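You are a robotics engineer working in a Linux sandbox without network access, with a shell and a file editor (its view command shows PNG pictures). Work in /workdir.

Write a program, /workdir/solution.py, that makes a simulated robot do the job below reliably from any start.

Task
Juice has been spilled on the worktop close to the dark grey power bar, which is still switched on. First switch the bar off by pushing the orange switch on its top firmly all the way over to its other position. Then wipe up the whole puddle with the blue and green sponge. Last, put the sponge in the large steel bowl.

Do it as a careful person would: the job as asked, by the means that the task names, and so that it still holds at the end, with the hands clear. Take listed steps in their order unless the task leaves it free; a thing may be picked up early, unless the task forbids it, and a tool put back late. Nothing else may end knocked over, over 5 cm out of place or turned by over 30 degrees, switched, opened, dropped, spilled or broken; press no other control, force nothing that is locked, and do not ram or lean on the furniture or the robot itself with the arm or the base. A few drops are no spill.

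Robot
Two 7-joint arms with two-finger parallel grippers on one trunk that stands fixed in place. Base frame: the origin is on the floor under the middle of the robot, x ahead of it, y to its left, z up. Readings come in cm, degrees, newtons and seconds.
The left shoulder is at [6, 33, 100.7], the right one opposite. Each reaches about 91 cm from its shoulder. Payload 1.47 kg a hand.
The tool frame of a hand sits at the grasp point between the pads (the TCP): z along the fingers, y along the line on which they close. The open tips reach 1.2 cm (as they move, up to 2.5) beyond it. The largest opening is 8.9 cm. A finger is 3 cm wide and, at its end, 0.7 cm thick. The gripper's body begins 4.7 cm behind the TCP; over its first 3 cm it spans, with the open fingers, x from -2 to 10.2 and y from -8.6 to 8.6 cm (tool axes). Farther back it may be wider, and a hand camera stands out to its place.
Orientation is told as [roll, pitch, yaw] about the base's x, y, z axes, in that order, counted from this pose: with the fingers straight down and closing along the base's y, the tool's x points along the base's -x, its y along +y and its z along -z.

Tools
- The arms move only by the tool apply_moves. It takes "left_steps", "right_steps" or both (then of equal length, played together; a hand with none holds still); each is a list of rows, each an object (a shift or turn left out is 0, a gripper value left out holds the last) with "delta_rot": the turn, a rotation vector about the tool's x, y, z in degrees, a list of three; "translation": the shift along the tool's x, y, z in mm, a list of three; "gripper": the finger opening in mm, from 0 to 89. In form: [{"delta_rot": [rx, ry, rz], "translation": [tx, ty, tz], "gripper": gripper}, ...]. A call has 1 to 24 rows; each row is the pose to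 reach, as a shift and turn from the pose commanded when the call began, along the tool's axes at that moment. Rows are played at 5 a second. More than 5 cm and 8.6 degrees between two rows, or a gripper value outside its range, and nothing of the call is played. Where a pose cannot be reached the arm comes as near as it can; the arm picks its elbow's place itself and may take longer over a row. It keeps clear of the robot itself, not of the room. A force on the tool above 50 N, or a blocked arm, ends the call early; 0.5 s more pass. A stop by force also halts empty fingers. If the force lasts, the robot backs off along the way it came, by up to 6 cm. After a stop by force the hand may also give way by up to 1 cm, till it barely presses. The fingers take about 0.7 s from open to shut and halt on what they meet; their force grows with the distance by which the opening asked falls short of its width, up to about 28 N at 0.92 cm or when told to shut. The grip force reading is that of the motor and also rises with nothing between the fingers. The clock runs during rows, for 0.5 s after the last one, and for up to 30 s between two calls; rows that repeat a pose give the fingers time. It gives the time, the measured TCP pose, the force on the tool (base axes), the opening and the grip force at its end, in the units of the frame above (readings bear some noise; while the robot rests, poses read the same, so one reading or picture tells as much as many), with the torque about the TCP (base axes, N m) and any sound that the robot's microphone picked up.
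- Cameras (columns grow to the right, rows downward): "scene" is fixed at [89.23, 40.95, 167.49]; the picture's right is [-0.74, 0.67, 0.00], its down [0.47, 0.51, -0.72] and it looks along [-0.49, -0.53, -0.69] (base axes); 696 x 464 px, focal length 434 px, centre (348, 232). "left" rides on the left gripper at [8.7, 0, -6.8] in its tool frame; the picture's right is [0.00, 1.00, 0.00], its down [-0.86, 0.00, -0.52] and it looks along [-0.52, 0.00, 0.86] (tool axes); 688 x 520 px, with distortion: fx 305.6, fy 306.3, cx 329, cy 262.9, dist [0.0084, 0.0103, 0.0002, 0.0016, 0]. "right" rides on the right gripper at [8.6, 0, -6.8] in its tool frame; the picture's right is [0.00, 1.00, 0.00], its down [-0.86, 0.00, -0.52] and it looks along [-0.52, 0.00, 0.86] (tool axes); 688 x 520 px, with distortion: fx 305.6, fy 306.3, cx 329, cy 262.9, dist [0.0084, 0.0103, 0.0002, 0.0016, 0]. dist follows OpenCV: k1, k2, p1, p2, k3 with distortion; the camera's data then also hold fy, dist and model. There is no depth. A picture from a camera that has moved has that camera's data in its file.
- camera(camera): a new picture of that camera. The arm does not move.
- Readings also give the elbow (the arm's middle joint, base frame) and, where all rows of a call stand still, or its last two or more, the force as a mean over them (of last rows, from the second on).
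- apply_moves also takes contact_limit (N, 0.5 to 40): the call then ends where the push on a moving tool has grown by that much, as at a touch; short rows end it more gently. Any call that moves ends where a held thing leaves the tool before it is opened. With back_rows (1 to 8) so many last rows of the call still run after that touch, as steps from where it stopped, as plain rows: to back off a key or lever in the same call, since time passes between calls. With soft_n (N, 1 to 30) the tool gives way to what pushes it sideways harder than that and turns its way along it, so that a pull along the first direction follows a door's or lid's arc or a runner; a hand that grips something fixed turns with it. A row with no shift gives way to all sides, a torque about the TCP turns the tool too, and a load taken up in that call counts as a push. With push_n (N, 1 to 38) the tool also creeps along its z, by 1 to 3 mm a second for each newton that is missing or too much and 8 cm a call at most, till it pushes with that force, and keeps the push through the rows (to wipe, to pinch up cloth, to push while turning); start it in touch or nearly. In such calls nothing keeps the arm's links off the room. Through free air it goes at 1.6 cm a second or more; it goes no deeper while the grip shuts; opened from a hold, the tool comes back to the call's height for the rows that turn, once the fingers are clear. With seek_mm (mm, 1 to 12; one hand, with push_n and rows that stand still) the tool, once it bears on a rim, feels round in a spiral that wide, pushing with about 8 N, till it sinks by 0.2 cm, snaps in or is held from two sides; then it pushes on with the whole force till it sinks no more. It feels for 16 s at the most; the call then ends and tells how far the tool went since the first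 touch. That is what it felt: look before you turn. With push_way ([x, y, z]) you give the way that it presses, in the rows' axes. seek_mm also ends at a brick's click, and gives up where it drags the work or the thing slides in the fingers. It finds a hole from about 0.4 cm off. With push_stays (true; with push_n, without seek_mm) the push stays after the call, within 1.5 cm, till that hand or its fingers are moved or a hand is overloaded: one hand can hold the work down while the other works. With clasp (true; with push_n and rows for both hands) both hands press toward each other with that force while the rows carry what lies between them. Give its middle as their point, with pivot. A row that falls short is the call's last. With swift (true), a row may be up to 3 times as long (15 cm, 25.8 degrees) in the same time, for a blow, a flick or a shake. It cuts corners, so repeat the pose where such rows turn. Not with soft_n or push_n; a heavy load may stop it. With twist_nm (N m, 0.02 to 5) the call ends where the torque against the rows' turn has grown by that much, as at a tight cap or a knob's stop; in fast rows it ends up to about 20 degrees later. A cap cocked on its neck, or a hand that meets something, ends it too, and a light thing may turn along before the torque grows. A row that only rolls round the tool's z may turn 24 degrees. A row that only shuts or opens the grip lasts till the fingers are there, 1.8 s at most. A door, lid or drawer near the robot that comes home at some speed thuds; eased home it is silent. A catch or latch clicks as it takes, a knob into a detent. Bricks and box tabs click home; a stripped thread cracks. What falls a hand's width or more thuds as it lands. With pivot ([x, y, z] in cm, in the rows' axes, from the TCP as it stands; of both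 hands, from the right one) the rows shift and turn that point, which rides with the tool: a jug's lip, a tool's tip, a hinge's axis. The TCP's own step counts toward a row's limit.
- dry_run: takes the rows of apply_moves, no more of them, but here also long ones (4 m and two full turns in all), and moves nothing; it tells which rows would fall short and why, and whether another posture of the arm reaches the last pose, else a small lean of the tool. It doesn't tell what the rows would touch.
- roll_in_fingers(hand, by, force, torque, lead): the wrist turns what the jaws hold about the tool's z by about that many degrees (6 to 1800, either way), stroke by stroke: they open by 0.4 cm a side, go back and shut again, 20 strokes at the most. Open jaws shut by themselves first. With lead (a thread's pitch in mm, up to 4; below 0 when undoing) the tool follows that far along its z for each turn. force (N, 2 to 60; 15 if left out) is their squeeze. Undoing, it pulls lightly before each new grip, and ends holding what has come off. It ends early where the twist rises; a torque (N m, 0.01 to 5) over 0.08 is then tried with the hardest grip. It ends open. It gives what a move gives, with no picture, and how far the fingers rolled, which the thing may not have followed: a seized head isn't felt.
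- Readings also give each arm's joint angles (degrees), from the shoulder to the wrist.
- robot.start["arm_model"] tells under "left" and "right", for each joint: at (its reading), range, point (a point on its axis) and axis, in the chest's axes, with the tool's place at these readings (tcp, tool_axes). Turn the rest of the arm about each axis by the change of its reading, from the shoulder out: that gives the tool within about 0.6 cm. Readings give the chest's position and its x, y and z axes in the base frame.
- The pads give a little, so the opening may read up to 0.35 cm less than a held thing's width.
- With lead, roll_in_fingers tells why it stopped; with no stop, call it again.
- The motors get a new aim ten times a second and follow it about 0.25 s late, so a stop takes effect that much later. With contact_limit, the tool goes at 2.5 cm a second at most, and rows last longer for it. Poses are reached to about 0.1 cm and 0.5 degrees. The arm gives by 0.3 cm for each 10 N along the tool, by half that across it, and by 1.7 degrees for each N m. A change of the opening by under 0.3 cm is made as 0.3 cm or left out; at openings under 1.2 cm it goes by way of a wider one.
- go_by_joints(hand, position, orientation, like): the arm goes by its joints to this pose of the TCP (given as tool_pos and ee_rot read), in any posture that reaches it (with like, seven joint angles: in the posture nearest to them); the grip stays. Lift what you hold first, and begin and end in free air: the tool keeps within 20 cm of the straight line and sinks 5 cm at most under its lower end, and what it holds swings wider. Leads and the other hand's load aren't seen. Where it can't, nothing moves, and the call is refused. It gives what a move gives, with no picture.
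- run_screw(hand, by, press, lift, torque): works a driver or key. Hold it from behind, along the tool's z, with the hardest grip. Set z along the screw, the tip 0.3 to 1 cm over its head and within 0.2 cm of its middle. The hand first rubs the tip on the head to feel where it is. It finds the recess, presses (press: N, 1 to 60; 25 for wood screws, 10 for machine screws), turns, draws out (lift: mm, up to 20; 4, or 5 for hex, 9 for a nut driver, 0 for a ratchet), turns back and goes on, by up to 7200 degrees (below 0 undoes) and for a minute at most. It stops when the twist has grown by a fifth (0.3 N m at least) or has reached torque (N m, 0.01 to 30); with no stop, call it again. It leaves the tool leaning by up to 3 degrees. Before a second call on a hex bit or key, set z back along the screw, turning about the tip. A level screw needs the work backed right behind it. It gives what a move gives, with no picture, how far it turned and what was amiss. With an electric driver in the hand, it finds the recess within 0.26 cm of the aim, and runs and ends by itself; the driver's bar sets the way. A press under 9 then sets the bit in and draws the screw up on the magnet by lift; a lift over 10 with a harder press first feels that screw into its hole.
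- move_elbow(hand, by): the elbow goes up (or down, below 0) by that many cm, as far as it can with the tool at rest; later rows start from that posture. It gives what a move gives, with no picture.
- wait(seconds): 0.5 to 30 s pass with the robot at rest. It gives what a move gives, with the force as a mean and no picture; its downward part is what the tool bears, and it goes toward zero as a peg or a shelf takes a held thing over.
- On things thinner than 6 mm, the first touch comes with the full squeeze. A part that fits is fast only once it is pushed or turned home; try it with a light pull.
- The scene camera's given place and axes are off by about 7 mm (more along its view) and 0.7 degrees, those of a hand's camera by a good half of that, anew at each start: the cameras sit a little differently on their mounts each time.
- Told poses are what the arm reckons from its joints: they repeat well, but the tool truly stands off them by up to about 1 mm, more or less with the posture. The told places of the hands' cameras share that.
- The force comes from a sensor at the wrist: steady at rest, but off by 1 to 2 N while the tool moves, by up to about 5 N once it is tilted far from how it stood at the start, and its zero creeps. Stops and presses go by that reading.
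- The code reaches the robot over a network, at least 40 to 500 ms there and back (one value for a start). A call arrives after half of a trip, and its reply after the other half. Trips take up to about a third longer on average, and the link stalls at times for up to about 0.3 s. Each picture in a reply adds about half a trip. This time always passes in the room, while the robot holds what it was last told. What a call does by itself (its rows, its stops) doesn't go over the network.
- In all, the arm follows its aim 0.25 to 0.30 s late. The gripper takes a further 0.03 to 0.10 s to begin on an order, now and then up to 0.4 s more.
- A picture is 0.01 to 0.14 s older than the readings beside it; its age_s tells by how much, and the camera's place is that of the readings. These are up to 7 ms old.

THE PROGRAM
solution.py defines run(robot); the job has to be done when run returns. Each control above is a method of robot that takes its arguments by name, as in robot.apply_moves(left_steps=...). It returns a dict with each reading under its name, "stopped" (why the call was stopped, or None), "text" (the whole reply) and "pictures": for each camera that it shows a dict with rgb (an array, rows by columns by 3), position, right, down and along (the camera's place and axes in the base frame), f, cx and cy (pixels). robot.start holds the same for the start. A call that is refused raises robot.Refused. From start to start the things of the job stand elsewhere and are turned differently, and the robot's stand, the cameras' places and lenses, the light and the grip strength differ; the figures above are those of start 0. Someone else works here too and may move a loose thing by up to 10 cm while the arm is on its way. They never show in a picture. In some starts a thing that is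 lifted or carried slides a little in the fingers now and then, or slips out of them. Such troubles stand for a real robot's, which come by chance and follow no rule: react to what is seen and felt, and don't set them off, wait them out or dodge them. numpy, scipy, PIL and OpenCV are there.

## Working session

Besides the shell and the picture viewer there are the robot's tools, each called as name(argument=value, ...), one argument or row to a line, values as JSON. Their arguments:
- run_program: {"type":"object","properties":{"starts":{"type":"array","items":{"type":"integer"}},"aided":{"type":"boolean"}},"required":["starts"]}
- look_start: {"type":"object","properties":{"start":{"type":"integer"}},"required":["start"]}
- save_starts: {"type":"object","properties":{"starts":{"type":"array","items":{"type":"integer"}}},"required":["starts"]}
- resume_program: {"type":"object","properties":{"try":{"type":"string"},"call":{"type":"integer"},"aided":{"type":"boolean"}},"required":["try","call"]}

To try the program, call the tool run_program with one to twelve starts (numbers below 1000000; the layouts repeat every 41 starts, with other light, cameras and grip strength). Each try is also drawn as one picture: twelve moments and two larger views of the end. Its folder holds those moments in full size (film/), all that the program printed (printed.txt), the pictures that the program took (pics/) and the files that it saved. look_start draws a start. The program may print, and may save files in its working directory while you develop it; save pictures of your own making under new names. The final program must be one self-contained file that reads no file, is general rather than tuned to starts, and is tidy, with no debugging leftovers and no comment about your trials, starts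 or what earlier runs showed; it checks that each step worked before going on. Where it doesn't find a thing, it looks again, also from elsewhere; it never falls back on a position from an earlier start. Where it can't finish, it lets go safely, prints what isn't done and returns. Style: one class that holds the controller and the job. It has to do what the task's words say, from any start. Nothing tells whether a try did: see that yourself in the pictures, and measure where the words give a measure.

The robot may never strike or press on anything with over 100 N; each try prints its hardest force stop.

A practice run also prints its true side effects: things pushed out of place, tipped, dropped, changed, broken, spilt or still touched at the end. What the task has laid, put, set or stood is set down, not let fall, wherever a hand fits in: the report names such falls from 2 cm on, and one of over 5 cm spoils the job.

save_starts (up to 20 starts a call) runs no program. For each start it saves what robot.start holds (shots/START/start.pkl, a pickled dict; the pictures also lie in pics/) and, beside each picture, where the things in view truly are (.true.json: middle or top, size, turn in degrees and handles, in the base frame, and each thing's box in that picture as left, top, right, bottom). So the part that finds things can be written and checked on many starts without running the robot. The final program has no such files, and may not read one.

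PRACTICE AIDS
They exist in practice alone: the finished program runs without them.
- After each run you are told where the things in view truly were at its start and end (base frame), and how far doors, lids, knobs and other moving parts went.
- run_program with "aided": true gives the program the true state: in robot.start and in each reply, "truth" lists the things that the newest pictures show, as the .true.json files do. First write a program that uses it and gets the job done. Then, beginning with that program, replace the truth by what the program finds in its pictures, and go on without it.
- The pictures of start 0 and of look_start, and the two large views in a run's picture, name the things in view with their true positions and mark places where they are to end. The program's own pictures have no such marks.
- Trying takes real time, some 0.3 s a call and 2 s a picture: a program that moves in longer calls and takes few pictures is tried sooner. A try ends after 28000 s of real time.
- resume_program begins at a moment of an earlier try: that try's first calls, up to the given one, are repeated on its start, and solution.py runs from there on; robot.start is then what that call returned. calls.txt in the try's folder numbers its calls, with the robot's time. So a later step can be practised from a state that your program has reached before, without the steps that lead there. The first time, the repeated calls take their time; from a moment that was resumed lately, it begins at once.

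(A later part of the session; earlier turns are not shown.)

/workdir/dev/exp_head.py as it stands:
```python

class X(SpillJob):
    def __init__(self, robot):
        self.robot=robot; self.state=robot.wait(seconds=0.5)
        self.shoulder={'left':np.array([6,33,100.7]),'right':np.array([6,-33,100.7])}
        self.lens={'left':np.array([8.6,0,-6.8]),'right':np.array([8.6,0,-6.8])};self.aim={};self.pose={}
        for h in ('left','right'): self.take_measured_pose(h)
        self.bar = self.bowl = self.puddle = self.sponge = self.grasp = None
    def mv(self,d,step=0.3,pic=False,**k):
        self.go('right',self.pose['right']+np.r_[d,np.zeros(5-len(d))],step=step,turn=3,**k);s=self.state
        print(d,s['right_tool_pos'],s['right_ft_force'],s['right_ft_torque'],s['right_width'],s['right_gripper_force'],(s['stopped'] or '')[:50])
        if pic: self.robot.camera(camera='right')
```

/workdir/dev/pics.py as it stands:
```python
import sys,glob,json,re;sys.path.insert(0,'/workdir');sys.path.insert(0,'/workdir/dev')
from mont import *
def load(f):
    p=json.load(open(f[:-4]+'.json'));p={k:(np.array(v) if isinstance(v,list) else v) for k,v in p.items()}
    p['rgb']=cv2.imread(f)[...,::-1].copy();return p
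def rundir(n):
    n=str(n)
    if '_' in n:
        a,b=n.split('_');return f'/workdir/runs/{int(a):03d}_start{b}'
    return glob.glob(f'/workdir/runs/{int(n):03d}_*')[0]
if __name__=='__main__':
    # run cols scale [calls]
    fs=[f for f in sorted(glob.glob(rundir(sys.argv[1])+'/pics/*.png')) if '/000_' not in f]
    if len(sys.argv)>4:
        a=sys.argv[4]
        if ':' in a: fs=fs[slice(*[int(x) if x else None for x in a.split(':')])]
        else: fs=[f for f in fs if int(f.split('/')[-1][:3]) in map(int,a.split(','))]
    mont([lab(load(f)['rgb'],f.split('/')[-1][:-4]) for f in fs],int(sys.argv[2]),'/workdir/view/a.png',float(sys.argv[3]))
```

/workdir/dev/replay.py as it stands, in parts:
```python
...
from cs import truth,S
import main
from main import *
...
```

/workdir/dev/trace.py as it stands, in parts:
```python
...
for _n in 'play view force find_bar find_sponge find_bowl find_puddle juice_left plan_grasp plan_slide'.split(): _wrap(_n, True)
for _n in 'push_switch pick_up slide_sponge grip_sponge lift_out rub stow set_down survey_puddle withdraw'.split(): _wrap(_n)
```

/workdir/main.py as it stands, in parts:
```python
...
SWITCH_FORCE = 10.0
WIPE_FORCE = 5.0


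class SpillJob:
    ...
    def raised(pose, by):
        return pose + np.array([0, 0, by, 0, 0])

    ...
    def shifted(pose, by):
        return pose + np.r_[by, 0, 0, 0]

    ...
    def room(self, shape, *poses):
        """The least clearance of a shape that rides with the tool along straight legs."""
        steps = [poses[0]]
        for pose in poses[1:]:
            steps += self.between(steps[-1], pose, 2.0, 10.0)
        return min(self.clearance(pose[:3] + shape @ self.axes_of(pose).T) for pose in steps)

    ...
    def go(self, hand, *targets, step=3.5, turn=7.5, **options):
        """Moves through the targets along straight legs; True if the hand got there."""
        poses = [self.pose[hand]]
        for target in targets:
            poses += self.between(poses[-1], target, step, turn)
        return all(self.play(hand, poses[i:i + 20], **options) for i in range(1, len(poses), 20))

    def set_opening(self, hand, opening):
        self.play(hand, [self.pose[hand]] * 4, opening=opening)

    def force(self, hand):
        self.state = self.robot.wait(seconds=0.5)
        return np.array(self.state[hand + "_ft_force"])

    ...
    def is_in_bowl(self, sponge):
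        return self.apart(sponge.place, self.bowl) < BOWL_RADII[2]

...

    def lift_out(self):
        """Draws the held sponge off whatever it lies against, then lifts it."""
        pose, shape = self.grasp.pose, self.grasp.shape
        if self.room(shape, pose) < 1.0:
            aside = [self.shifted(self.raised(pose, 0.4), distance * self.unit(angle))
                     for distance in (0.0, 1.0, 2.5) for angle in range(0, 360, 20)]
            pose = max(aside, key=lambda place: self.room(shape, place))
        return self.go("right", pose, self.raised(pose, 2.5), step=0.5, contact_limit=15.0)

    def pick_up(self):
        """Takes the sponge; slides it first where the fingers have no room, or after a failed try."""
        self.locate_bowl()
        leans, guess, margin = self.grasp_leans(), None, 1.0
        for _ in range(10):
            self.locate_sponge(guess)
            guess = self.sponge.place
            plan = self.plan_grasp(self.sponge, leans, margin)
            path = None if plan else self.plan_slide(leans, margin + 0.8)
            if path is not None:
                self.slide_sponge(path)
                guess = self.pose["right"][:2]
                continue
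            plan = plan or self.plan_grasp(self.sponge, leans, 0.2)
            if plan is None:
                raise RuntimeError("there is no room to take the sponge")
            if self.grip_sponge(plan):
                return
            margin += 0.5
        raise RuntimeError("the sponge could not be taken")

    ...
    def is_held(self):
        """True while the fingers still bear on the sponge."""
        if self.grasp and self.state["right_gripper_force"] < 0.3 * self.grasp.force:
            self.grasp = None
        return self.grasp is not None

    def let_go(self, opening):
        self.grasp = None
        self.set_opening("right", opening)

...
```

resume_program(
  try="010_start24",
  call=44,
)

```text
start 24: the program ran to its end; ended at 108 s after 20 calls; force stops 0; side effects: sponge is still touched; picture: runs/013_start24/film.png
truly, at the start (base frame, cm): power bar switch middle [70.3, 15.3, 93.9], slid to 1.0 (shut 0.0, open 1.0); sponge middle [63.4, 2.5, 91.6]; steel mixing bowl middle [59.6, -31.2, 96.2], turned -84.0 degrees; cards drawer middle [58.5, 32.7, 97.5], slid to 0.0 (shut 0.0, open 10.0); memory card middle [61.7, 31.1, 96.1], turned 85.0 degrees; parts chest middle [58.0, 41.0, 95.6], turned 90.0 degrees
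truly, at the end (base frame, cm): power bar switch middle [70.3, 14.3, 93.9], slid to -0.0 (shut 0.0, open 1.0); sponge middle [63.3, 2.0, 91.6]; steel mixing bowl middle [59.6, -31.2, 96.2], turned -84.0 degrees; white wide plug middle [74.3, 3.0, 91.2], turned 90.0 degrees; black wide plug middle [74.3, 9.0, 91.2], turned 90.0 degrees; system master stick middle [67.6, 23.7, 90.4], turned 102.0 degrees; parts chest middle [58.0, 41.0, 95.6], turned 90.0 degrees; cards drawer middle [58.5, 32.7, 97.5], slid to 0.0 (shut 0.0, open 10.0); memory card middle [61.7, 31.1, 96.1], turned 85.0 degrees; black charging lead middle [88.9, 10.7, 90.3]; white charging lead middle [92.6, -8.3, 90.2]
truly, parts that move: power bar switch slides from 0 (shut) to 10 (open) mm: 10 at the start, -0 to 10 on the way, -0 at the end; cards drawer slides from 0 (shut) to 100 (open) mm: 0 at the start, 0 to 0 on the way, 0 at the end
[0, 0, 0.5] [63.08, 2.72, 94.19] [-2.5, -1.3, 4.0] [-0.02, 0.04, -0.03] 2.2 23.4 
[-4, 0, 0.0] [60.54, 2.16, 94.42] [26.7, 3.7, -0.2] [0.07, -0.47, 0.01] 2.2 22.8 
[0, -3, 0.0, -20] [59.69, 0.26, 95.05] [11.9, 9.0, 8.4] [0.28, -0.34, 0.07] 1.72 8.4 
[0, 6, 0, 40] [59.82, 4.99, 94.78] [4.6, -7.6, 9.9] [-0.32, -0.17, -0.1] 1.6 5.4 
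[0, -3, 0, -20] [59.63, 2.73, 94.95] [6.4, 1.1, 9.6] [-0.04, -0.19, 0.04] 1.6 5.7 
[-0.7, 0, 0] [59.05, 2.71, 94.89] [7.8, 2.3, 8.5] [0.04, -0.19, 0.03] 1.6 5.0 
[0, -3, 0.0, -20] [58.7, 0.34, 94.8] [6.4, 7.8, 6.6] [0.13, -0.23, 0.09] 1.64 3.2 
[0, 6, 0, 40] [58.73, 4.96, 94.75] [0.5, -1.6, 3.8] [-0.12, -0.04, -0.02] 1.52 0.6 stopped in row 19 (right hand): the held thing lef
[0, -3, 0, -20] [58.69, 2.33, 94.91] [2.4, 3.5, 3.9] [0.01, -0.06, 0.07] 1.56 0.2 
[-0.7, 0, 0] [58.23, 2.24, 94.9] [4.9, 3.5, 3.4] [0.0, -0.14, 0.07] 1.52 0.5 
[0, -3, 0.0, -20] [57.9, -0.47, 94.82] [2.1, 5.1, 2.4] [0.05, -0.08, 0.1] 1.6 2.5 
[0, 6, 0, 40] [57.88, 4.95, 94.66] [-1.9, -1.6, 3.0] [-0.07, -0.05, -0.05] 1.52 0.4 
[0, -3, 0, -20] [57.83, 2.34, 94.65] [-1.5, 2.7, 2.8] [-0.01, 0.0, 0.04] 1.52 0.0 
[-0.7, 0, 0] [57.25, 2.2, 94.6] [0.6, 2.6, 2.5] [0.01, -0.02, 0.05] 1.52 0.1
```

View /workdir/view/b.png

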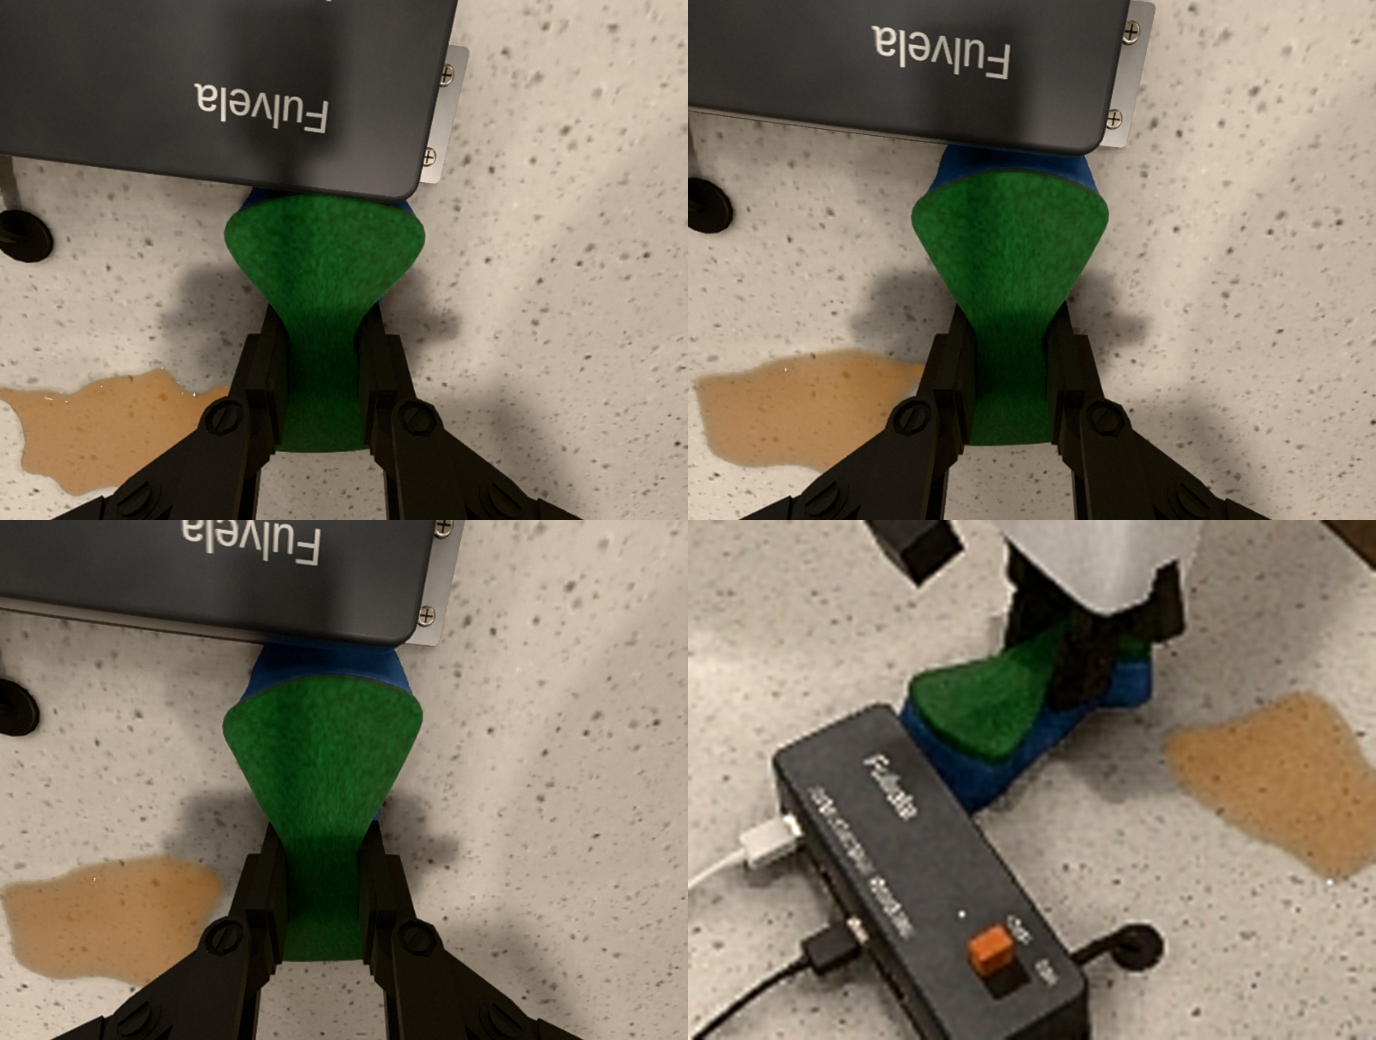

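```bash
cd /workdir; sed -i 's/^import main$/os.chdir("\/workdir")\nimport main/' dev/replay.py; cat main.py dev/exp_head.py > solution.py; cat >> solution.py <<'E'
def run(robot):
    j=X(robot)
    j.set_opening('right',2.0); j.mv([0,0,0])
    j.mv([-5,0,0.0])
    for i in range(8):
        j.mv([-0.6,0,0.0],pic=i%2)
        f=robot.wait(seconds=4)['right_ft_force'];print(f)
        if f[0]>45 or f[0]<10: break
    for i in range(3):print(robot.wait(seconds=20)['right_ft_force'])
    robot.camera(camera='right');robot.camera(camera='scene')
E
```

```text
(no output)
```

resume_program(
  try="010_start24",
  call=44,
)

```text
start 24: the program ran to its end; ended at 160 s after 19 calls; force stops 0; side effects: sponge is still touched; sponge was laid on the spill, not wiped over it; picture: runs/014_start24/film.png
truly, at the start (base frame, cm): power bar switch middle [70.3, 15.3, 93.9], slid to 1.0 (shut 0.0, open 1.0); sponge middle [63.4, 2.5, 91.6]; steel mixing bowl middle [59.6, -31.2, 96.2], turned -84.0 degrees; cards drawer middle [58.5, 32.7, 97.5], slid to 0.0 (shut 0.0, open 10.0); memory card middle [61.7, 31.1, 96.1], turned 85.0 degrees; parts chest middle [58.0, 41.0, 95.6], turned 90.0 degrees
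truly, at the end (base frame, cm): power bar switch middle [70.3, 14.3, 93.9], slid to -0.0 (shut 0.0, open 1.0); sponge middle [57.0, 3.0, 91.7]; steel mixing bowl middle [59.6, -31.2, 96.2], turned -84.0 degrees; white wide plug middle [74.3, 3.0, 91.2], turned 90.0 degrees; black wide plug middle [74.3, 9.0, 91.2], turned 90.0 degrees; system master stick middle [67.6, 23.7, 90.4], turned 102.0 degrees; parts chest middle [58.0, 41.0, 95.6], turned 90.0 degrees; cards drawer middle [58.5, 32.7, 97.5], slid to 0.0 (shut 0.0, open 10.0); memory card middle [61.7, 31.1, 96.1], turned 85.0 degrees; black charging lead middle [88.9, 10.7, 90.3]; white charging lead middle [92.6, -8.3, 90.2]
truly, parts that move: power bar switch slides from 0 (shut) to 10 (open) mm: 10 at the start, -0 to 10 on the way, -0 at the end; cards drawer slides from 0 (shut) to 100 (open) mm: 0 at the start, 0 to 0 on the way, 0 at the end
[0, 0, 0] [63.14, 2.72, 93.94] [-2.9, -1.6, 6.4] [-0.05, 0.04, -0.03] 2.52 19.2 
[-5, 0, 0.0] [59.84, 2.06, 94.08] [30.5, 3.9, 0.7] [0.04, -0.55, 0.0] 2.56 18.4 
[-0.6, 0, 0.0] [59.39, 2.03, 94.11] [33.5, 3.6, 0.1] [0.06, -0.61, 0.02] 2.56 18.7 
[33.6, 3.8, 0.0]
[-0.6, 0, 0.0] [59.01, 1.97, 94.13] [37.9, 4.2, -1.0] [0.06, -0.69, 0.03] 2.56 18.2 
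[37.9, 4.3, -0.8]
[-0.6, 0, 0.0] [58.62, 1.91, 94.19] [41.4, 4.9, -1.4] [0.07, -0.74, 0.01] 2.56 18.2 
[40.3, 4.7, -1.0]
[-0.6, 0, 0.0] [56.03, 2.76, 94.02] [3.3, 1.0, 6.1] [0.01, -0.11, 0.0] 2.48 15.9 
[3.4, 1.0, 6.2]
[3.3, 1.1, 6.2]
[3.2, 1.0, 6.1]
[3.1, 1.1, 6.4]
```

```bash
cd /workdir; python - <<'E'
s=open('main.py').read()
a=s.index('    def lift_out(self):');b=s.index('    def pick_up(self):')
s=s[:a]+'''    def lift_out(self):
        """Draws the held sponge off whatever it lies against, then lifts it; False if it does not follow."""
        pose, shape = self.grasp.pose, self.grasp.shape
        if self.room(shape, pose) < 1.0 and not self.is_in_bowl(self.sponge):
            away = max(map(self.unit, range(0, 360, 15)),
                       key=lambda way: sum(self.room(shape, self.shifted(pose, d * way)) for d in (1.5, 3.0, 7.0)))
            pose = self.shifted(self.raised(pose, 0.4), 2.5 * away)
            if not self.go("right", pose, step=0.4, contact_limit=6.0):
                self.pull_free(away)
                return False
        return self.go("right", self.raised(pose, 2.5), step=0.5, contact_limit=15.0)

    def pull_free(self, away):
        """Grips a wedged sponge hard and draws on it, level and with a limited force, until it gives."""
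        start, drawn, strongest = self.grasp.pose, 0.0, 0.0
        self.go("right", start, step=0.4)
        self.set_opening("right", 0.45 * self.grasp.squeeze)
        for _ in range(40):
            pull = -self.force("right")[:2] @ away
            strongest = max(strongest, pull)
            drawn += np.clip(0.1 * (PULL_FORCE - pull), 0, 1.5)
            if pull < 0.4 * strongest - 3 or (drawn > 4 and strongest < 8) or drawn > 10:
                break
            if not self.go("right", self.shifted(start, drawn * away), step=0.3):
                break
        self.go("right", self.shifted(self.pose["right"], -0.15 * max(pull - 4, 0) * away), step=0.5)

'''+s[b:]
s=s.replace("WIPE_FORCE = 5.0\n","WIPE_FORCE = 5.0\nPULL_FORCE = 44.0\n")
s=s.replace('''        """True while the fingers still bear on the sponge."""
        if self.grasp and self.state["right_gripper_force"] < 0.3 * self.grasp.force:
            self.grasp = None
''','''        """True while the fingers still bear on the sponge; once it has slipped out, they open."""
        if self.grasp and self.state["right_gripper_force"] < 0.15 * self.grasp.force:
            self.let_go(self.grasp.opening - 0.9)
''')
open('main.py','w').write(s)
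E
sed -i 's/lift_out rub/lift_out pull_free rub/' dev/trace.py; cat main.py dev/trace.py > solution.py
```

```text
(no output)
```

run_program(
  starts=[24,42,43,45,46,47,48,49],
)

```text
start 24: the program ran to its end; ended at 180 s after 118 calls; force stops 0; side effects: none; picture: runs/015_start24/film.png
truly, at the start (base frame, cm): power bar switch middle [70.3, 15.3, 93.9], slid to 1.0 (shut 0.0, open 1.0); sponge middle [63.4, 2.5, 91.6]; steel mixing bowl middle [59.6, -31.2, 96.2], turned -84.0 degrees; cards drawer middle [58.5, 32.7, 97.5], slid to 0.0 (shut 0.0, open 10.0); memory card middle [61.7, 31.1, 96.1], turned 85.0 degrees; parts chest middle [58.0, 41.0, 95.6], turned 90.0 degrees
truly, at the end (base frame, cm): power bar switch middle [70.3, 14.3, 93.9], slid to -0.0 (shut 0.0, open 1.0); sponge middle [60.2, -31.0, 92.1]; steel mixing bowl middle [59.6, -31.2, 96.2], turned -84.0 degrees; parts chest middle [58.0, 41.0, 95.6], turned 90.0 degrees; cards drawer middle [58.5, 32.7, 97.5], slid to 0.0 (shut 0.0, open 10.0); memory card middle [61.7, 31.1, 96.1], turned 85.0 degrees; system master stick middle [67.6, 23.7, 90.4], turned 102.0 degrees; small monitor middle [75.7, -56.6, 95.0], turned 93.0 degrees; monitor stand middle [75.1, -57.3, 93.4], turned 93.0 degrees
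truly, parts that move: power bar switch slides from 0 (shut) to 10 (open) mm: 10 at the start, -0 to 10 on the way, -0 at the end; cards drawer slides from 0 (shut) to 100 (open) mm: 0 at the start, 0 to 0 on the way, 0 at the end; headers drawer slides from 0 (shut) to 100 (open) mm: 0 at the start, 0 to 0 on the way, 0 at the end; boards drawer slides from 0 (shut) to 100 (open) mm: 0 at the start, 0 to 0 on the way, 0 at the end; write button slides from 0 (shut) to 1 (open) mm: -0 at the start, -0 to -0 on the way, -0 at the end; heat sinks drawer slides from 0 (shut) to 100 (open) mm: 0 at the start, 0 to 0 on the way, 0 at the end; back charger bay spring slides from 0 (shut) to 2 (open) mm: -0 at the start, -0 to -0 on the way, -0 at the end; front charger bay spring slides from 0 (shut) to 2 (open) mm: -0 at the start, -0 to -0 on the way, -0 at the end
The job is done.

start 42: the program ran to its end; ended at 143 s after 85 calls; force stops 0; side effects: none; picture: runs/015_start42/film.png
truly, at the start (base frame, cm): power bar switch middle [65.3, 15.3, 93.9], slid to 1.0 (shut 0.0, open 1.0); sponge middle [64.2, -7.8, 91.6]; steel mixing bowl middle [51.0, -30.2, 96.2], turned 6.0 degrees; cards drawer middle [53.5, 32.7, 97.5], slid to 0.0 (shut 0.0, open 10.0); parts chest middle [53.0, 41.0, 95.6], turned 90.0 degrees
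truly, at the end (base frame, cm): power bar switch middle [65.3, 14.3, 93.9], slid to 0.01 (shut 0.0, open 1.0); sponge middle [51.5, -30.8, 92.1]; steel mixing bowl middle [51.0, -30.2, 96.2], turned 6.0 degrees; cards drawer middle [53.5, 32.7, 97.5], slid to 0.0 (shut 0.0, open 10.0); parts chest middle [53.0, 41.0, 95.6], turned 90.0 degrees; system master stick middle [62.6, 23.7, 90.4], turned 102.0 degrees; small monitor middle [70.7, -56.6, 95.0], turned 93.0 degrees; monitor stand middle [70.1, -57.3, 93.4], turned 93.0 degrees; pin header middle [79.2, -43.3, 90.3], turned 96.0 degrees
truly, parts that move: power bar switch slides from 0 (shut) to 10 (open) mm: 10 at the start, -0 to 10 on the way, 0.1 at the end; cards drawer slides from 0 (shut) to 100 (open) mm: 0 at the start, 0 to 0 on the way, 0 at the end; headers drawer slides from 0 (shut) to 100 (open) mm: 0 at the start, 0 to 0 on the way, 0 at the end; boards drawer slides from 0 (shut) to 100 (open) mm: 0 at the start, 0 to 0 on the way, 0 at the end; write button slides from 0 (shut) to 1 (open) mm: -0 at the start, -0 to -0 on the way, -0 at the end; heat sinks drawer slides from 0 (shut) to 100 (open) mm: 0 at the start, 0 to 0 on the way, 0 at the end; back charger bay spring slides from 0 (shut) to 2 (open) mm: -0 at the start, -0 to -0 on the way, -0 at the end; front charger bay spring slides from 0 (shut) to 2 (open) mm: -0 at the start, -0 to -0 on the way, -0 at the end
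The job is done.

start 43: the program ran to its end; ended at 157 s after 83 calls; force stops 0; side effects: none; picture: runs/015_start43/film.png
truly, at the start (base frame, cm): power bar switch middle [60.3, 10.3, 93.9], slid to 1.0 (shut 0.0, open 1.0); sponge middle [48.4, -21.5, 91.6]; steel mixing bowl middle [43.5, -51.3, 96.2], turned 97.0 degrees; parts chest middle [48.0, 36.0, 95.6], turned 90.0 degrees; system master stick middle [57.6, 18.7, 90.4], turned 102.0 degrees; black wide plug middle [64.3, 4.0, 91.2], turned 90.0 degrees; white wide plug middle [64.3, -2.0, 91.2], turned 90.0 degrees
truly, at the end (base frame, cm): power bar switch middle [60.3, 9.3, 93.9], slid to -0.0 (shut 0.0, open 1.0); sponge middle [44.2, -51.9, 92.2]; steel mixing bowl middle [43.5, -51.3, 96.2], turned 97.0 degrees; parts chest middle [48.0, 36.0, 95.6], turned 90.0 degrees; system master stick middle [57.6, 18.7, 90.4], turned 102.0 degrees; small monitor middle [65.7, -61.6, 95.0], turned 93.0 degrees; monitor stand middle [65.1, -62.3, 93.4], turned 93.0 degrees; pin header middle [74.2, -48.3, 90.3], turned 96.0 degrees; socket header middle [74.4, -51.8, 90.3], turned 96.0 degrees; labelled zip bag middle [75.6, -49.5, 90.3]
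truly, parts that move: power bar switch slides from 0 (shut) to 10 (open) mm: 10 at the start, -0 to 10 on the way, -0 at the end; cards drawer slides from 0 (shut) to 100 (open) mm: 0 at the start, 0 to 0 on the way, 0 at the end; headers drawer slides from 0 (shut) to 100 (open) mm: 0 at the start, 0 to 0 on the way, 0 at the end; boards drawer slides from 0 (shut) to 100 (open) mm: 0 at the start, 0 to 0 on the way, 0 at the end; write button slides from 0 (shut) to 1 (open) mm: -0 at the start, -0 to -0 on the way, -0 at the end; heat sinks drawer slides from 0 (shut) to 100 (open) mm: 0 at the start, 0 to 0 on the way, 0 at the end; back charger bay spring slides from 0 (shut) to 2 (open) mm: -0 at the start, -0 to -0 on the way, -0 at the end; front charger bay spring slides from 0 (shut) to 2 (open) mm: -0 at the start, -0 to -0 on the way, -0 at the end
The job is done.

start 45: the program ran to its end; ended at 131 s after 85 calls; force stops 0; side effects: none; picture: runs/015_start45/film.png
truly, at the start (base frame, cm): power bar switch middle [60.3, 15.3, 93.9], slid to 1.0 (shut 0.0, open 1.0); sponge middle [49.3, 0.5, 91.6]; steel mixing bowl middle [48.6, -27.7, 96.2], turned -80.0 degrees; cards drawer middle [48.5, 32.7, 97.5], slid to 0.0 (shut 0.0, open 10.0)
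truly, at the end (base frame, cm): power bar switch middle [60.3, 14.3, 93.9], slid to -0.0 (shut 0.0, open 1.0); sponge middle [48.8, -28.0, 92.0]; steel mixing bowl middle [48.6, -27.7, 96.2], turned -80.0 degrees; cards drawer middle [48.5, 32.7, 97.5], slid to 0.0 (shut 0.0, open 10.0); parts chest middle [48.0, 41.0, 95.6], turned 90.0 degrees; headers drawer middle [48.5, 32.7, 92.0], slid to 0.0 (shut 0.0, open 10.0); system master stick middle [57.6, 23.7, 90.4], turned 102.0 degrees; monitor stand middle [65.1, -57.3, 93.4], turned 93.0 degrees; fume fan middle [69.0, 58.0, 95.3], turned 65.0 degrees; socket header middle [74.2, -44.5, 90.3], turned 96.0 degrees; pin header middle [74.2, -45.7, 90.3], turned 96.0 degrees; cell charger middle [75.0, 34.5, 91.1], turned 90.0 degrees; socket header middle [74.4, -46.8, 90.3], turned 96.0 degrees; labelled zip bag middle [75.6, -44.5, 90.3]; card writer middle [73.5, 25.0, 91.0], turned 90.0 degrees; black wide plug middle [64.3, 9.0, 91.2], turned 90.0 degrees
truly, parts that move: power bar switch slides from 0 (shut) to 10 (open) mm: 10 at the start, -0 to 10 on the way, -0 at the end; cards drawer slides from 0 (shut) to 100 (open) mm: 0 at the start, 0 to 0 on the way, 0 at the end; headers drawer slides from 0 (shut) to 100 (open) mm: 0 at the start, 0 to 0 on the way, 0 at the end; boards drawer slides from 0 (shut) to 100 (open) mm: 0 at the start, 0 to 0 on the way, 0 at the end; write button slides from 0 (shut) to 1 (open) mm: -0 at the start, -0 to -0 on the way, -0 at the end; heat sinks drawer slides from 0 (shut) to 100 (open) mm: 0 at the start, 0 to 0 on the way, 0 at the end; back charger bay spring slides from 0 (shut) to 2 (open) mm: -0 at the start, -0 to -0 on the way, -0 at the end; front charger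 bay spring slides from 0 (shut) to 2 (open) mm: -0 at the start, -0 to -0 on the way, -0 at the end
The job is done.

start 46: the program ran to its end; ended at 127 s after 84 calls; force stops 0; side effects: none; picture: runs/015_start46/film.png
truly, at the start (base frame, cm): power bar switch middle [60.3, 15.3, 93.9], slid to 1.0 (shut 0.0, open 1.0); sponge middle [51.9, -3.2, 91.6]; steel mixing bowl middle [47.1, -30.4, 96.2], turned 92.0 degrees; cards drawer middle [48.5, 32.7, 97.5], slid to 0.0 (shut 0.0, open 10.0); memory card middle [51.7, 34.3, 96.1], turned 89.0 degrees; headers drawer middle [48.5, 32.7, 92.0], slid to 0.0 (shut 0.0, open 10.0); boards drawer middle [48.5, 41.0, 97.5], slid to 0.0 (shut 0.0, open 10.0); parts chest middle [48.0, 41.0, 95.6], turned 90.0 degrees; system master stick middle [57.6, 23.7, 90.4], turned 102.0 degrees; heat sinks drawer middle [48.5, 41.0, 92.0], slid to 0.0 (shut 0.0, open 10.0); cells drawer middle [48.5, 49.3, 97.5], slid to 0.0 (shut 0.0, open 10.0)
truly, at the end (base frame, cm): power bar switch middle [60.3, 14.3, 93.9], slid to -0.0 (shut 0.0, open 1.0); sponge middle [46.9, -30.4, 92.0]; steel mixing bowl middle [47.1, -30.4, 96.2], turned 92.0 degrees; boards drawer middle [48.5, 41.0, 97.5], slid to 0.0 (shut 0.0, open 10.0); cards drawer middle [48.5, 32.7, 97.5], slid to 0.0 (shut 0.0, open 10.0); parts chest middle [48.0, 41.0, 95.6], turned 90.0 degrees; cells drawer middle [48.5, 49.3, 97.5], slid to 0.0 (shut 0.0, open 10.0); memory card middle [51.7, 34.3, 96.1], turned 89.0 degrees; rechargeable cell middle [52.7, 49.3, 96.7], turned 90.0 degrees; heat sinks drawer middle [48.5, 41.0, 92.0], slid to 0.0 (shut 0.0, open 10.0); headers drawer middle [48.5, 32.7, 92.0], slid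 to 0.0 (shut 0.0, open 10.0); sticks drawer middle [48.5, 49.3, 92.0], slid to 0.0 (shut 0.0, open 10.0); system master stick middle [57.6, 23.7, 90.4], turned 102.0 degrees; monitor stand middle [65.1, -57.3, 93.4], turned 93.0 degrees; fume fan middle [69.0, 58.0, 95.3], turned 65.0 degrees; cell charger middle [75.0, 34.5, 91.1], turned 90.0 degrees
truly, parts that move: power bar switch slides from 0 (shut) to 10 (open) mm: 10 at the start, -0 to 10 on the way, -0 at the end; cards drawer slides from 0 (shut) to 100 (open) mm: 0 at the start, 0 to 0 on the way, 0 at the end; headers drawer slides from 0 (shut) to 100 (open) mm: 0 at the start, 0 to 0 on the way, 0 at the end; boards drawer slides from 0 (shut) to 100 (open) mm: 0 at the start, 0 to 0 on the way, 0 at the end; heat sinks drawer slides from 0 (shut) to 100 (open) mm: 0 at the start, 0 to 0 on the way, 0 at the end; cells drawer slides from 0 (shut) to 100 (open) mm: 0 at the start, 0 to 0 on the way, 0 at the end; write button slides from 0 (shut) to 1 (open) mm: -0 at the start, -0 to -0 on the way, -0 at the end; back charger bay spring slides from 0 (shut) to 2 (open) mm: -0 at the start, -0 to -0 on the way, -0 at the end
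The job is done.

start 47: the program ran to its end; ended at 147 s after 85 calls; force stops 0; side effects: none; picture: runs/015_start47/film.png
truly, at the start (base frame, cm): power bar switch middle [70.3, 15.3, 93.9], slid to 1.0 (shut 0.0, open 1.0); sponge middle [52.6, -4.3, 91.6]; steel mixing bowl middle [53.7, -36.0, 96.2], turned 175.0 degrees; cards drawer middle [58.5, 32.7, 97.5], slid to 0.0 (shut 0.0, open 10.0); boards drawer middle [58.5, 41.0, 97.5], slid to 0.0 (shut 0.0, open 10.0); headers drawer middle [58.5, 32.7, 92.0], slid to 0.0 (shut 0.0, open 10.0); parts chest middle [58.0, 41.0, 95.6], turned 90.0 degrees
truly, at the end (base frame, cm): power bar switch middle [70.3, 14.3, 93.9], slid to -0.0 (shut 0.0, open 1.0); sponge middle [54.1, -37.0, 92.3]; steel mixing bowl middle [53.7, -36.0, 96.2], turned 175.0 degrees; boards drawer middle [58.5, 41.0, 97.5], slid to 0.0 (shut 0.0, open 10.0); cards drawer middle [58.5, 32.7, 97.5], slid to 0.0 (shut 0.0, open 10.0); parts chest middle [58.0, 41.0, 95.6], turned 90.0 degrees; cells drawer middle [58.5, 49.3, 97.5], slid to 0.0 (shut 0.0, open 10.0); heat sinks drawer middle [58.5, 41.0, 92.0], slid to 0.0 (shut 0.0, open 10.0); headers drawer middle [58.5, 32.7, 92.0], slid to 0.0 (shut 0.0, open 10.0); sticks drawer middle [58.5, 49.3, 92.0], slid to 0.0 (shut 0.0, open 10.0); system master stick middle [67.6, 23.7, 90.4], turned 102.0 degrees; small monitor middle [75.7, -56.6, 95.0], turned 93.0 degrees; fan rotor middle [78.4, 58.3, 96.0], turned to -0.0 degrees (shut -10000000.0, open 10000000.0)
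truly, parts that move: power bar switch slides from 0 (shut) to 10 (open) mm: 10 at the start, -0 to 10 on the way, -0 at the end; cards drawer slides from 0 (shut) to 100 (open) mm: 0 at the start, 0 to 0 on the way, 0 at the end; boards drawer slides from 0 (shut) to 100 (open) mm: 0 at the start, 0 to 0 on the way, 0 at the end; headers drawer slides from 0 (shut) to 100 (open) mm: 0 at the start, 0 to 0 on the way, 0 at the end; heat sinks drawer slides from 0 (shut) to 100 (open) mm: 0 at the start, 0 to 0 on the way, 0 at the end; cells drawer slides from 0 (shut) to 100 (open) mm: 0 at the start, 0 to 0 on the way, 0 at the end; sticks drawer slides from 0 (shut) to 100 (open) mm: 0 at the start, 0 to 0 on the way, 0 at the end; write button slides from 0 (shut) to 1 (open) mm: -0 at the start, -0 to -0 on the way, -0 at the end
The job is done.

start 48: the program ran to its end; ended at 129 s after 84 calls; force stops 0; side effects: none; picture: runs/015_start48/film.png
truly, at the start (base frame, cm): power bar switch middle [65.3, 15.3, 93.9], slid to 1.0 (shut 0.0, open 1.0); sponge middle [43.7, -4.6, 91.6]; steel mixing bowl middle [58.0, -24.0, 96.2], turned 90.0 degrees; cards drawer middle [53.5, 32.7, 97.5], slid to 0.0 (shut 0.0, open 10.0); memory card middle [56.7, 31.1, 96.1], turned 85.0 degrees; memory card middle [56.7, 34.3, 96.1], turned 89.0 degrees; boards drawer middle [53.5, 41.0, 97.5], slid to 0.0 (shut 0.0, open 10.0); headers drawer middle [53.5, 32.7, 92.0], slid to 0.0 (shut 0.0, open 10.0); parts chest middle [53.0, 41.0, 95.6], turned 90.0 degrees; socket header middle [55.3, 31.9, 90.8], turned 89.0 degrees; pin header middle [55.3, 33.5, 90.8], turned 91.0 degrees; black controller board middle [55.1, 42.6, 96.2],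 turned 88.0 degrees; socket header middle [55.3, 35.1, 90.8], turned 93.0 degrees; heat sinks drawer middle [53.5, 41.0, 92.0], slid to 0.0 (shut 0.0, open 10.0); system master stick middle [62.6, 23.8, 90.4], turned 102.0 degrees
truly, at the end (base frame, cm): power bar switch middle [65.3, 14.3, 93.9], slid to 0.0 (shut 0.0, open 1.0); sponge middle [58.0, -24.7, 92.0]; steel mixing bowl middle [58.0, -24.0, 96.2], turned 90.0 degrees; boards drawer middle [53.5, 41.0, 97.5], slid to 0.0 (shut 0.0, open 10.0); cards drawer middle [53.5, 32.7, 97.5], slid to 0.0 (shut 0.0, open 10.0); parts chest middle [53.0, 41.0, 95.6], turned 90.0 degrees; black controller board middle [55.1, 42.6, 96.2], turned 88.0 degrees; cells drawer middle [53.5, 49.3, 97.5], slid to 0.0 (shut 0.0, open 10.0); memory card middle [56.7, 34.3, 96.1], turned 89.0 degrees; rechargeable cell middle [55.8, 49.3, 96.7], turned 90.0 degrees; memory card middle [56.7, 31.1, 96.1], turned 85.0 degrees; rechargeable cell middle [57.7, 49.3, 96.7], turned 90.0 degrees; heat sinks drawer middle [53.5, 41.0, 92.0], slid to 0.0 (shut 0.0, open 10.0); headers drawer middle [53.5, 32.7, 92.0], slid to 0.0 (shut 0.0, open 10.0); sticks drawer middle [53.5, 49.3, 92.0], slid to 0.0 (shut 0.0, open 10.0); socket header middle [55.3, 35.1, 90.8], turned 93.0 degrees
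truly, parts that move: power bar switch slides from 0 (shut) to 10 (open) mm: 10 at the start, -0 to 10 on the way, 0 at the end; cards drawer slides from 0 (shut) to 100 (open) mm: 0 at the start, 0 to 0 on the way, 0 at the end; boards drawer slides from 0 (shut) to 100 (open) mm: 0 at the start, 0 to 0 on the way, 0 at the end; headers drawer slides from 0 (shut) to 100 (open) mm: 0 at the start, 0 to 0 on the way, 0 at the end; heat sinks drawer slides from 0 (shut) to 100 (open) mm: 0 at the start, 0 to 0 on the way, 0 at the end; write button slides from 0 (shut) to 1 (open) mm: -0 at the start, -0 to -0 on the way, -0 at the end; back charger bay spring slides from 0 (shut) to 2 (open) mm: -0 at the start, -0 to -0 on the way, -0 at the end; cells drawer slides from 0 (shut) to 100 (open) mm: 0 at the start, 0 to 0 on the way, 0 at the end
The job is done.

start 49: the program ran to its end; ended at 134 s after 84 calls; force stops 0; side effects: none; picture: runs/015_start49/film.png
truly, at the start (base frame, cm): power bar switch middle [65.3, 15.3, 93.9], slid to 1.0 (shut 0.0, open 1.0); sponge middle [50.5, -2.2, 91.6]; steel mixing bowl middle [58.0, -24.0, 96.2], turned 90.0 degrees; cards drawer middle [53.5, 32.7, 97.5], slid to 0.0 (shut 0.0, open 10.0); memory card middle [56.7, 31.1, 96.1], turned 85.0 degrees; memory card middle [56.7, 34.3, 96.1], turned 89.0 degrees; boards drawer middle [53.5, 41.0, 97.5], slid to 0.0 (shut 0.0, open 10.0); red controller board middle [55.1, 39.4, 96.2], turned 93.0 degrees; parts chest middle [53.0, 41.0, 95.6], turned 90.0 degrees; headers drawer middle [53.5, 32.7, 92.0], slid to 0.0 (shut 0.0, open 10.0); pin header middle [55.3, 30.3, 90.8], turned 87.0 degrees; black controller board middle [55.1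, 42.6, 96.2], turned 88.0 degrees; heat sinks drawer middle [53.5, 41.0, 92.0], slid to 0.0 (shut 0.0, open 10.0); heat sink middle [56.9, 39.4, 90.9], turned 90.0 degrees; system master stick middle [62.6, 23.8, 90.4], turned 102.0 degrees; sticks drawer middle [53.5, 49.3, 92.0], slid to 0.0 (shut 0.0, open 10.0)
truly, at the end (base frame, cm): power bar switch middle [65.3, 14.3, 93.9], slid to 0.0 (shut 0.0, open 1.0); sponge middle [58.1, -23.3, 92.0]; steel mixing bowl middle [58.0, -24.0, 96.2], turned 90.0 degrees; boards drawer middle [53.5, 41.0, 97.5], slid to 0.0 (shut 0.0, open 10.0); cards drawer middle [53.5, 32.7, 97.5], slid to 0.0 (shut 0.0, open 10.0); parts chest middle [53.0, 41.0, 95.6], turned 90.0 degrees; red controller board middle [55.1, 39.4, 96.2], turned 93.0 degrees; black controller board middle [55.1, 42.6, 96.2], turned 88.0 degrees; memory card middle [56.7, 34.3, 96.1], turned 89.0 degrees; memory card middle [56.7, 31.1, 96.1], turned 85.0 degrees; heat sinks drawer middle [53.5, 41.0, 92.0], slid to 0.0 (shut 0.0, open 10.0); headers drawer middle [53.5, 32.7, 92.0], slid to 0.0 (shut 0.0, open 10.0); sticks drawer middle [53.5, 49.3, 92.0], slid to 0.0 (shut 0.0, open 10.0); heat sink middle [56.9, 39.4, 90.9], turned 90.0 degrees; usb stick middle [55.3, 47.1, 90.9], turned 87.0 degrees; pin header middle [55.3, 30.3, 90.8], turned 87.0 degrees
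truly, parts that move: power bar switch slides from 0 (shut) to 10 (open) mm: 10 at the start, -0 to 10 on the way, 0 at the end; cards drawer slides from 0 (shut) to 100 (open) mm: 0 at the start, 0 to 0 on the way, 0 at the end; boards drawer slides from 0 (shut) to 100 (open) mm: 0 at the start, 0 to 0 on the way, 0 at the end; headers drawer slides from 0 (shut) to 100 (open) mm: 0 at the start, 0 to 0 on the way, 0 at the end; heat sinks drawer slides from 0 (shut) to 100 (open) mm: 0 at the start, 0 to 0 on the way, 0 at the end; sticks drawer slides from 0 (shut) to 100 (open) mm: 0 at the start, 0 to 0 on the way, 0 at the end; write button slides from 0 (shut) to 1 (open) mm: -0 at the start, -0 to -0 on the way, -0 at the end; back charger bay spring slides from 0 (shut) to 2 (open) mm: -0 at the start, -0 to -0 on the way, -0 at the end
The job is done.
```

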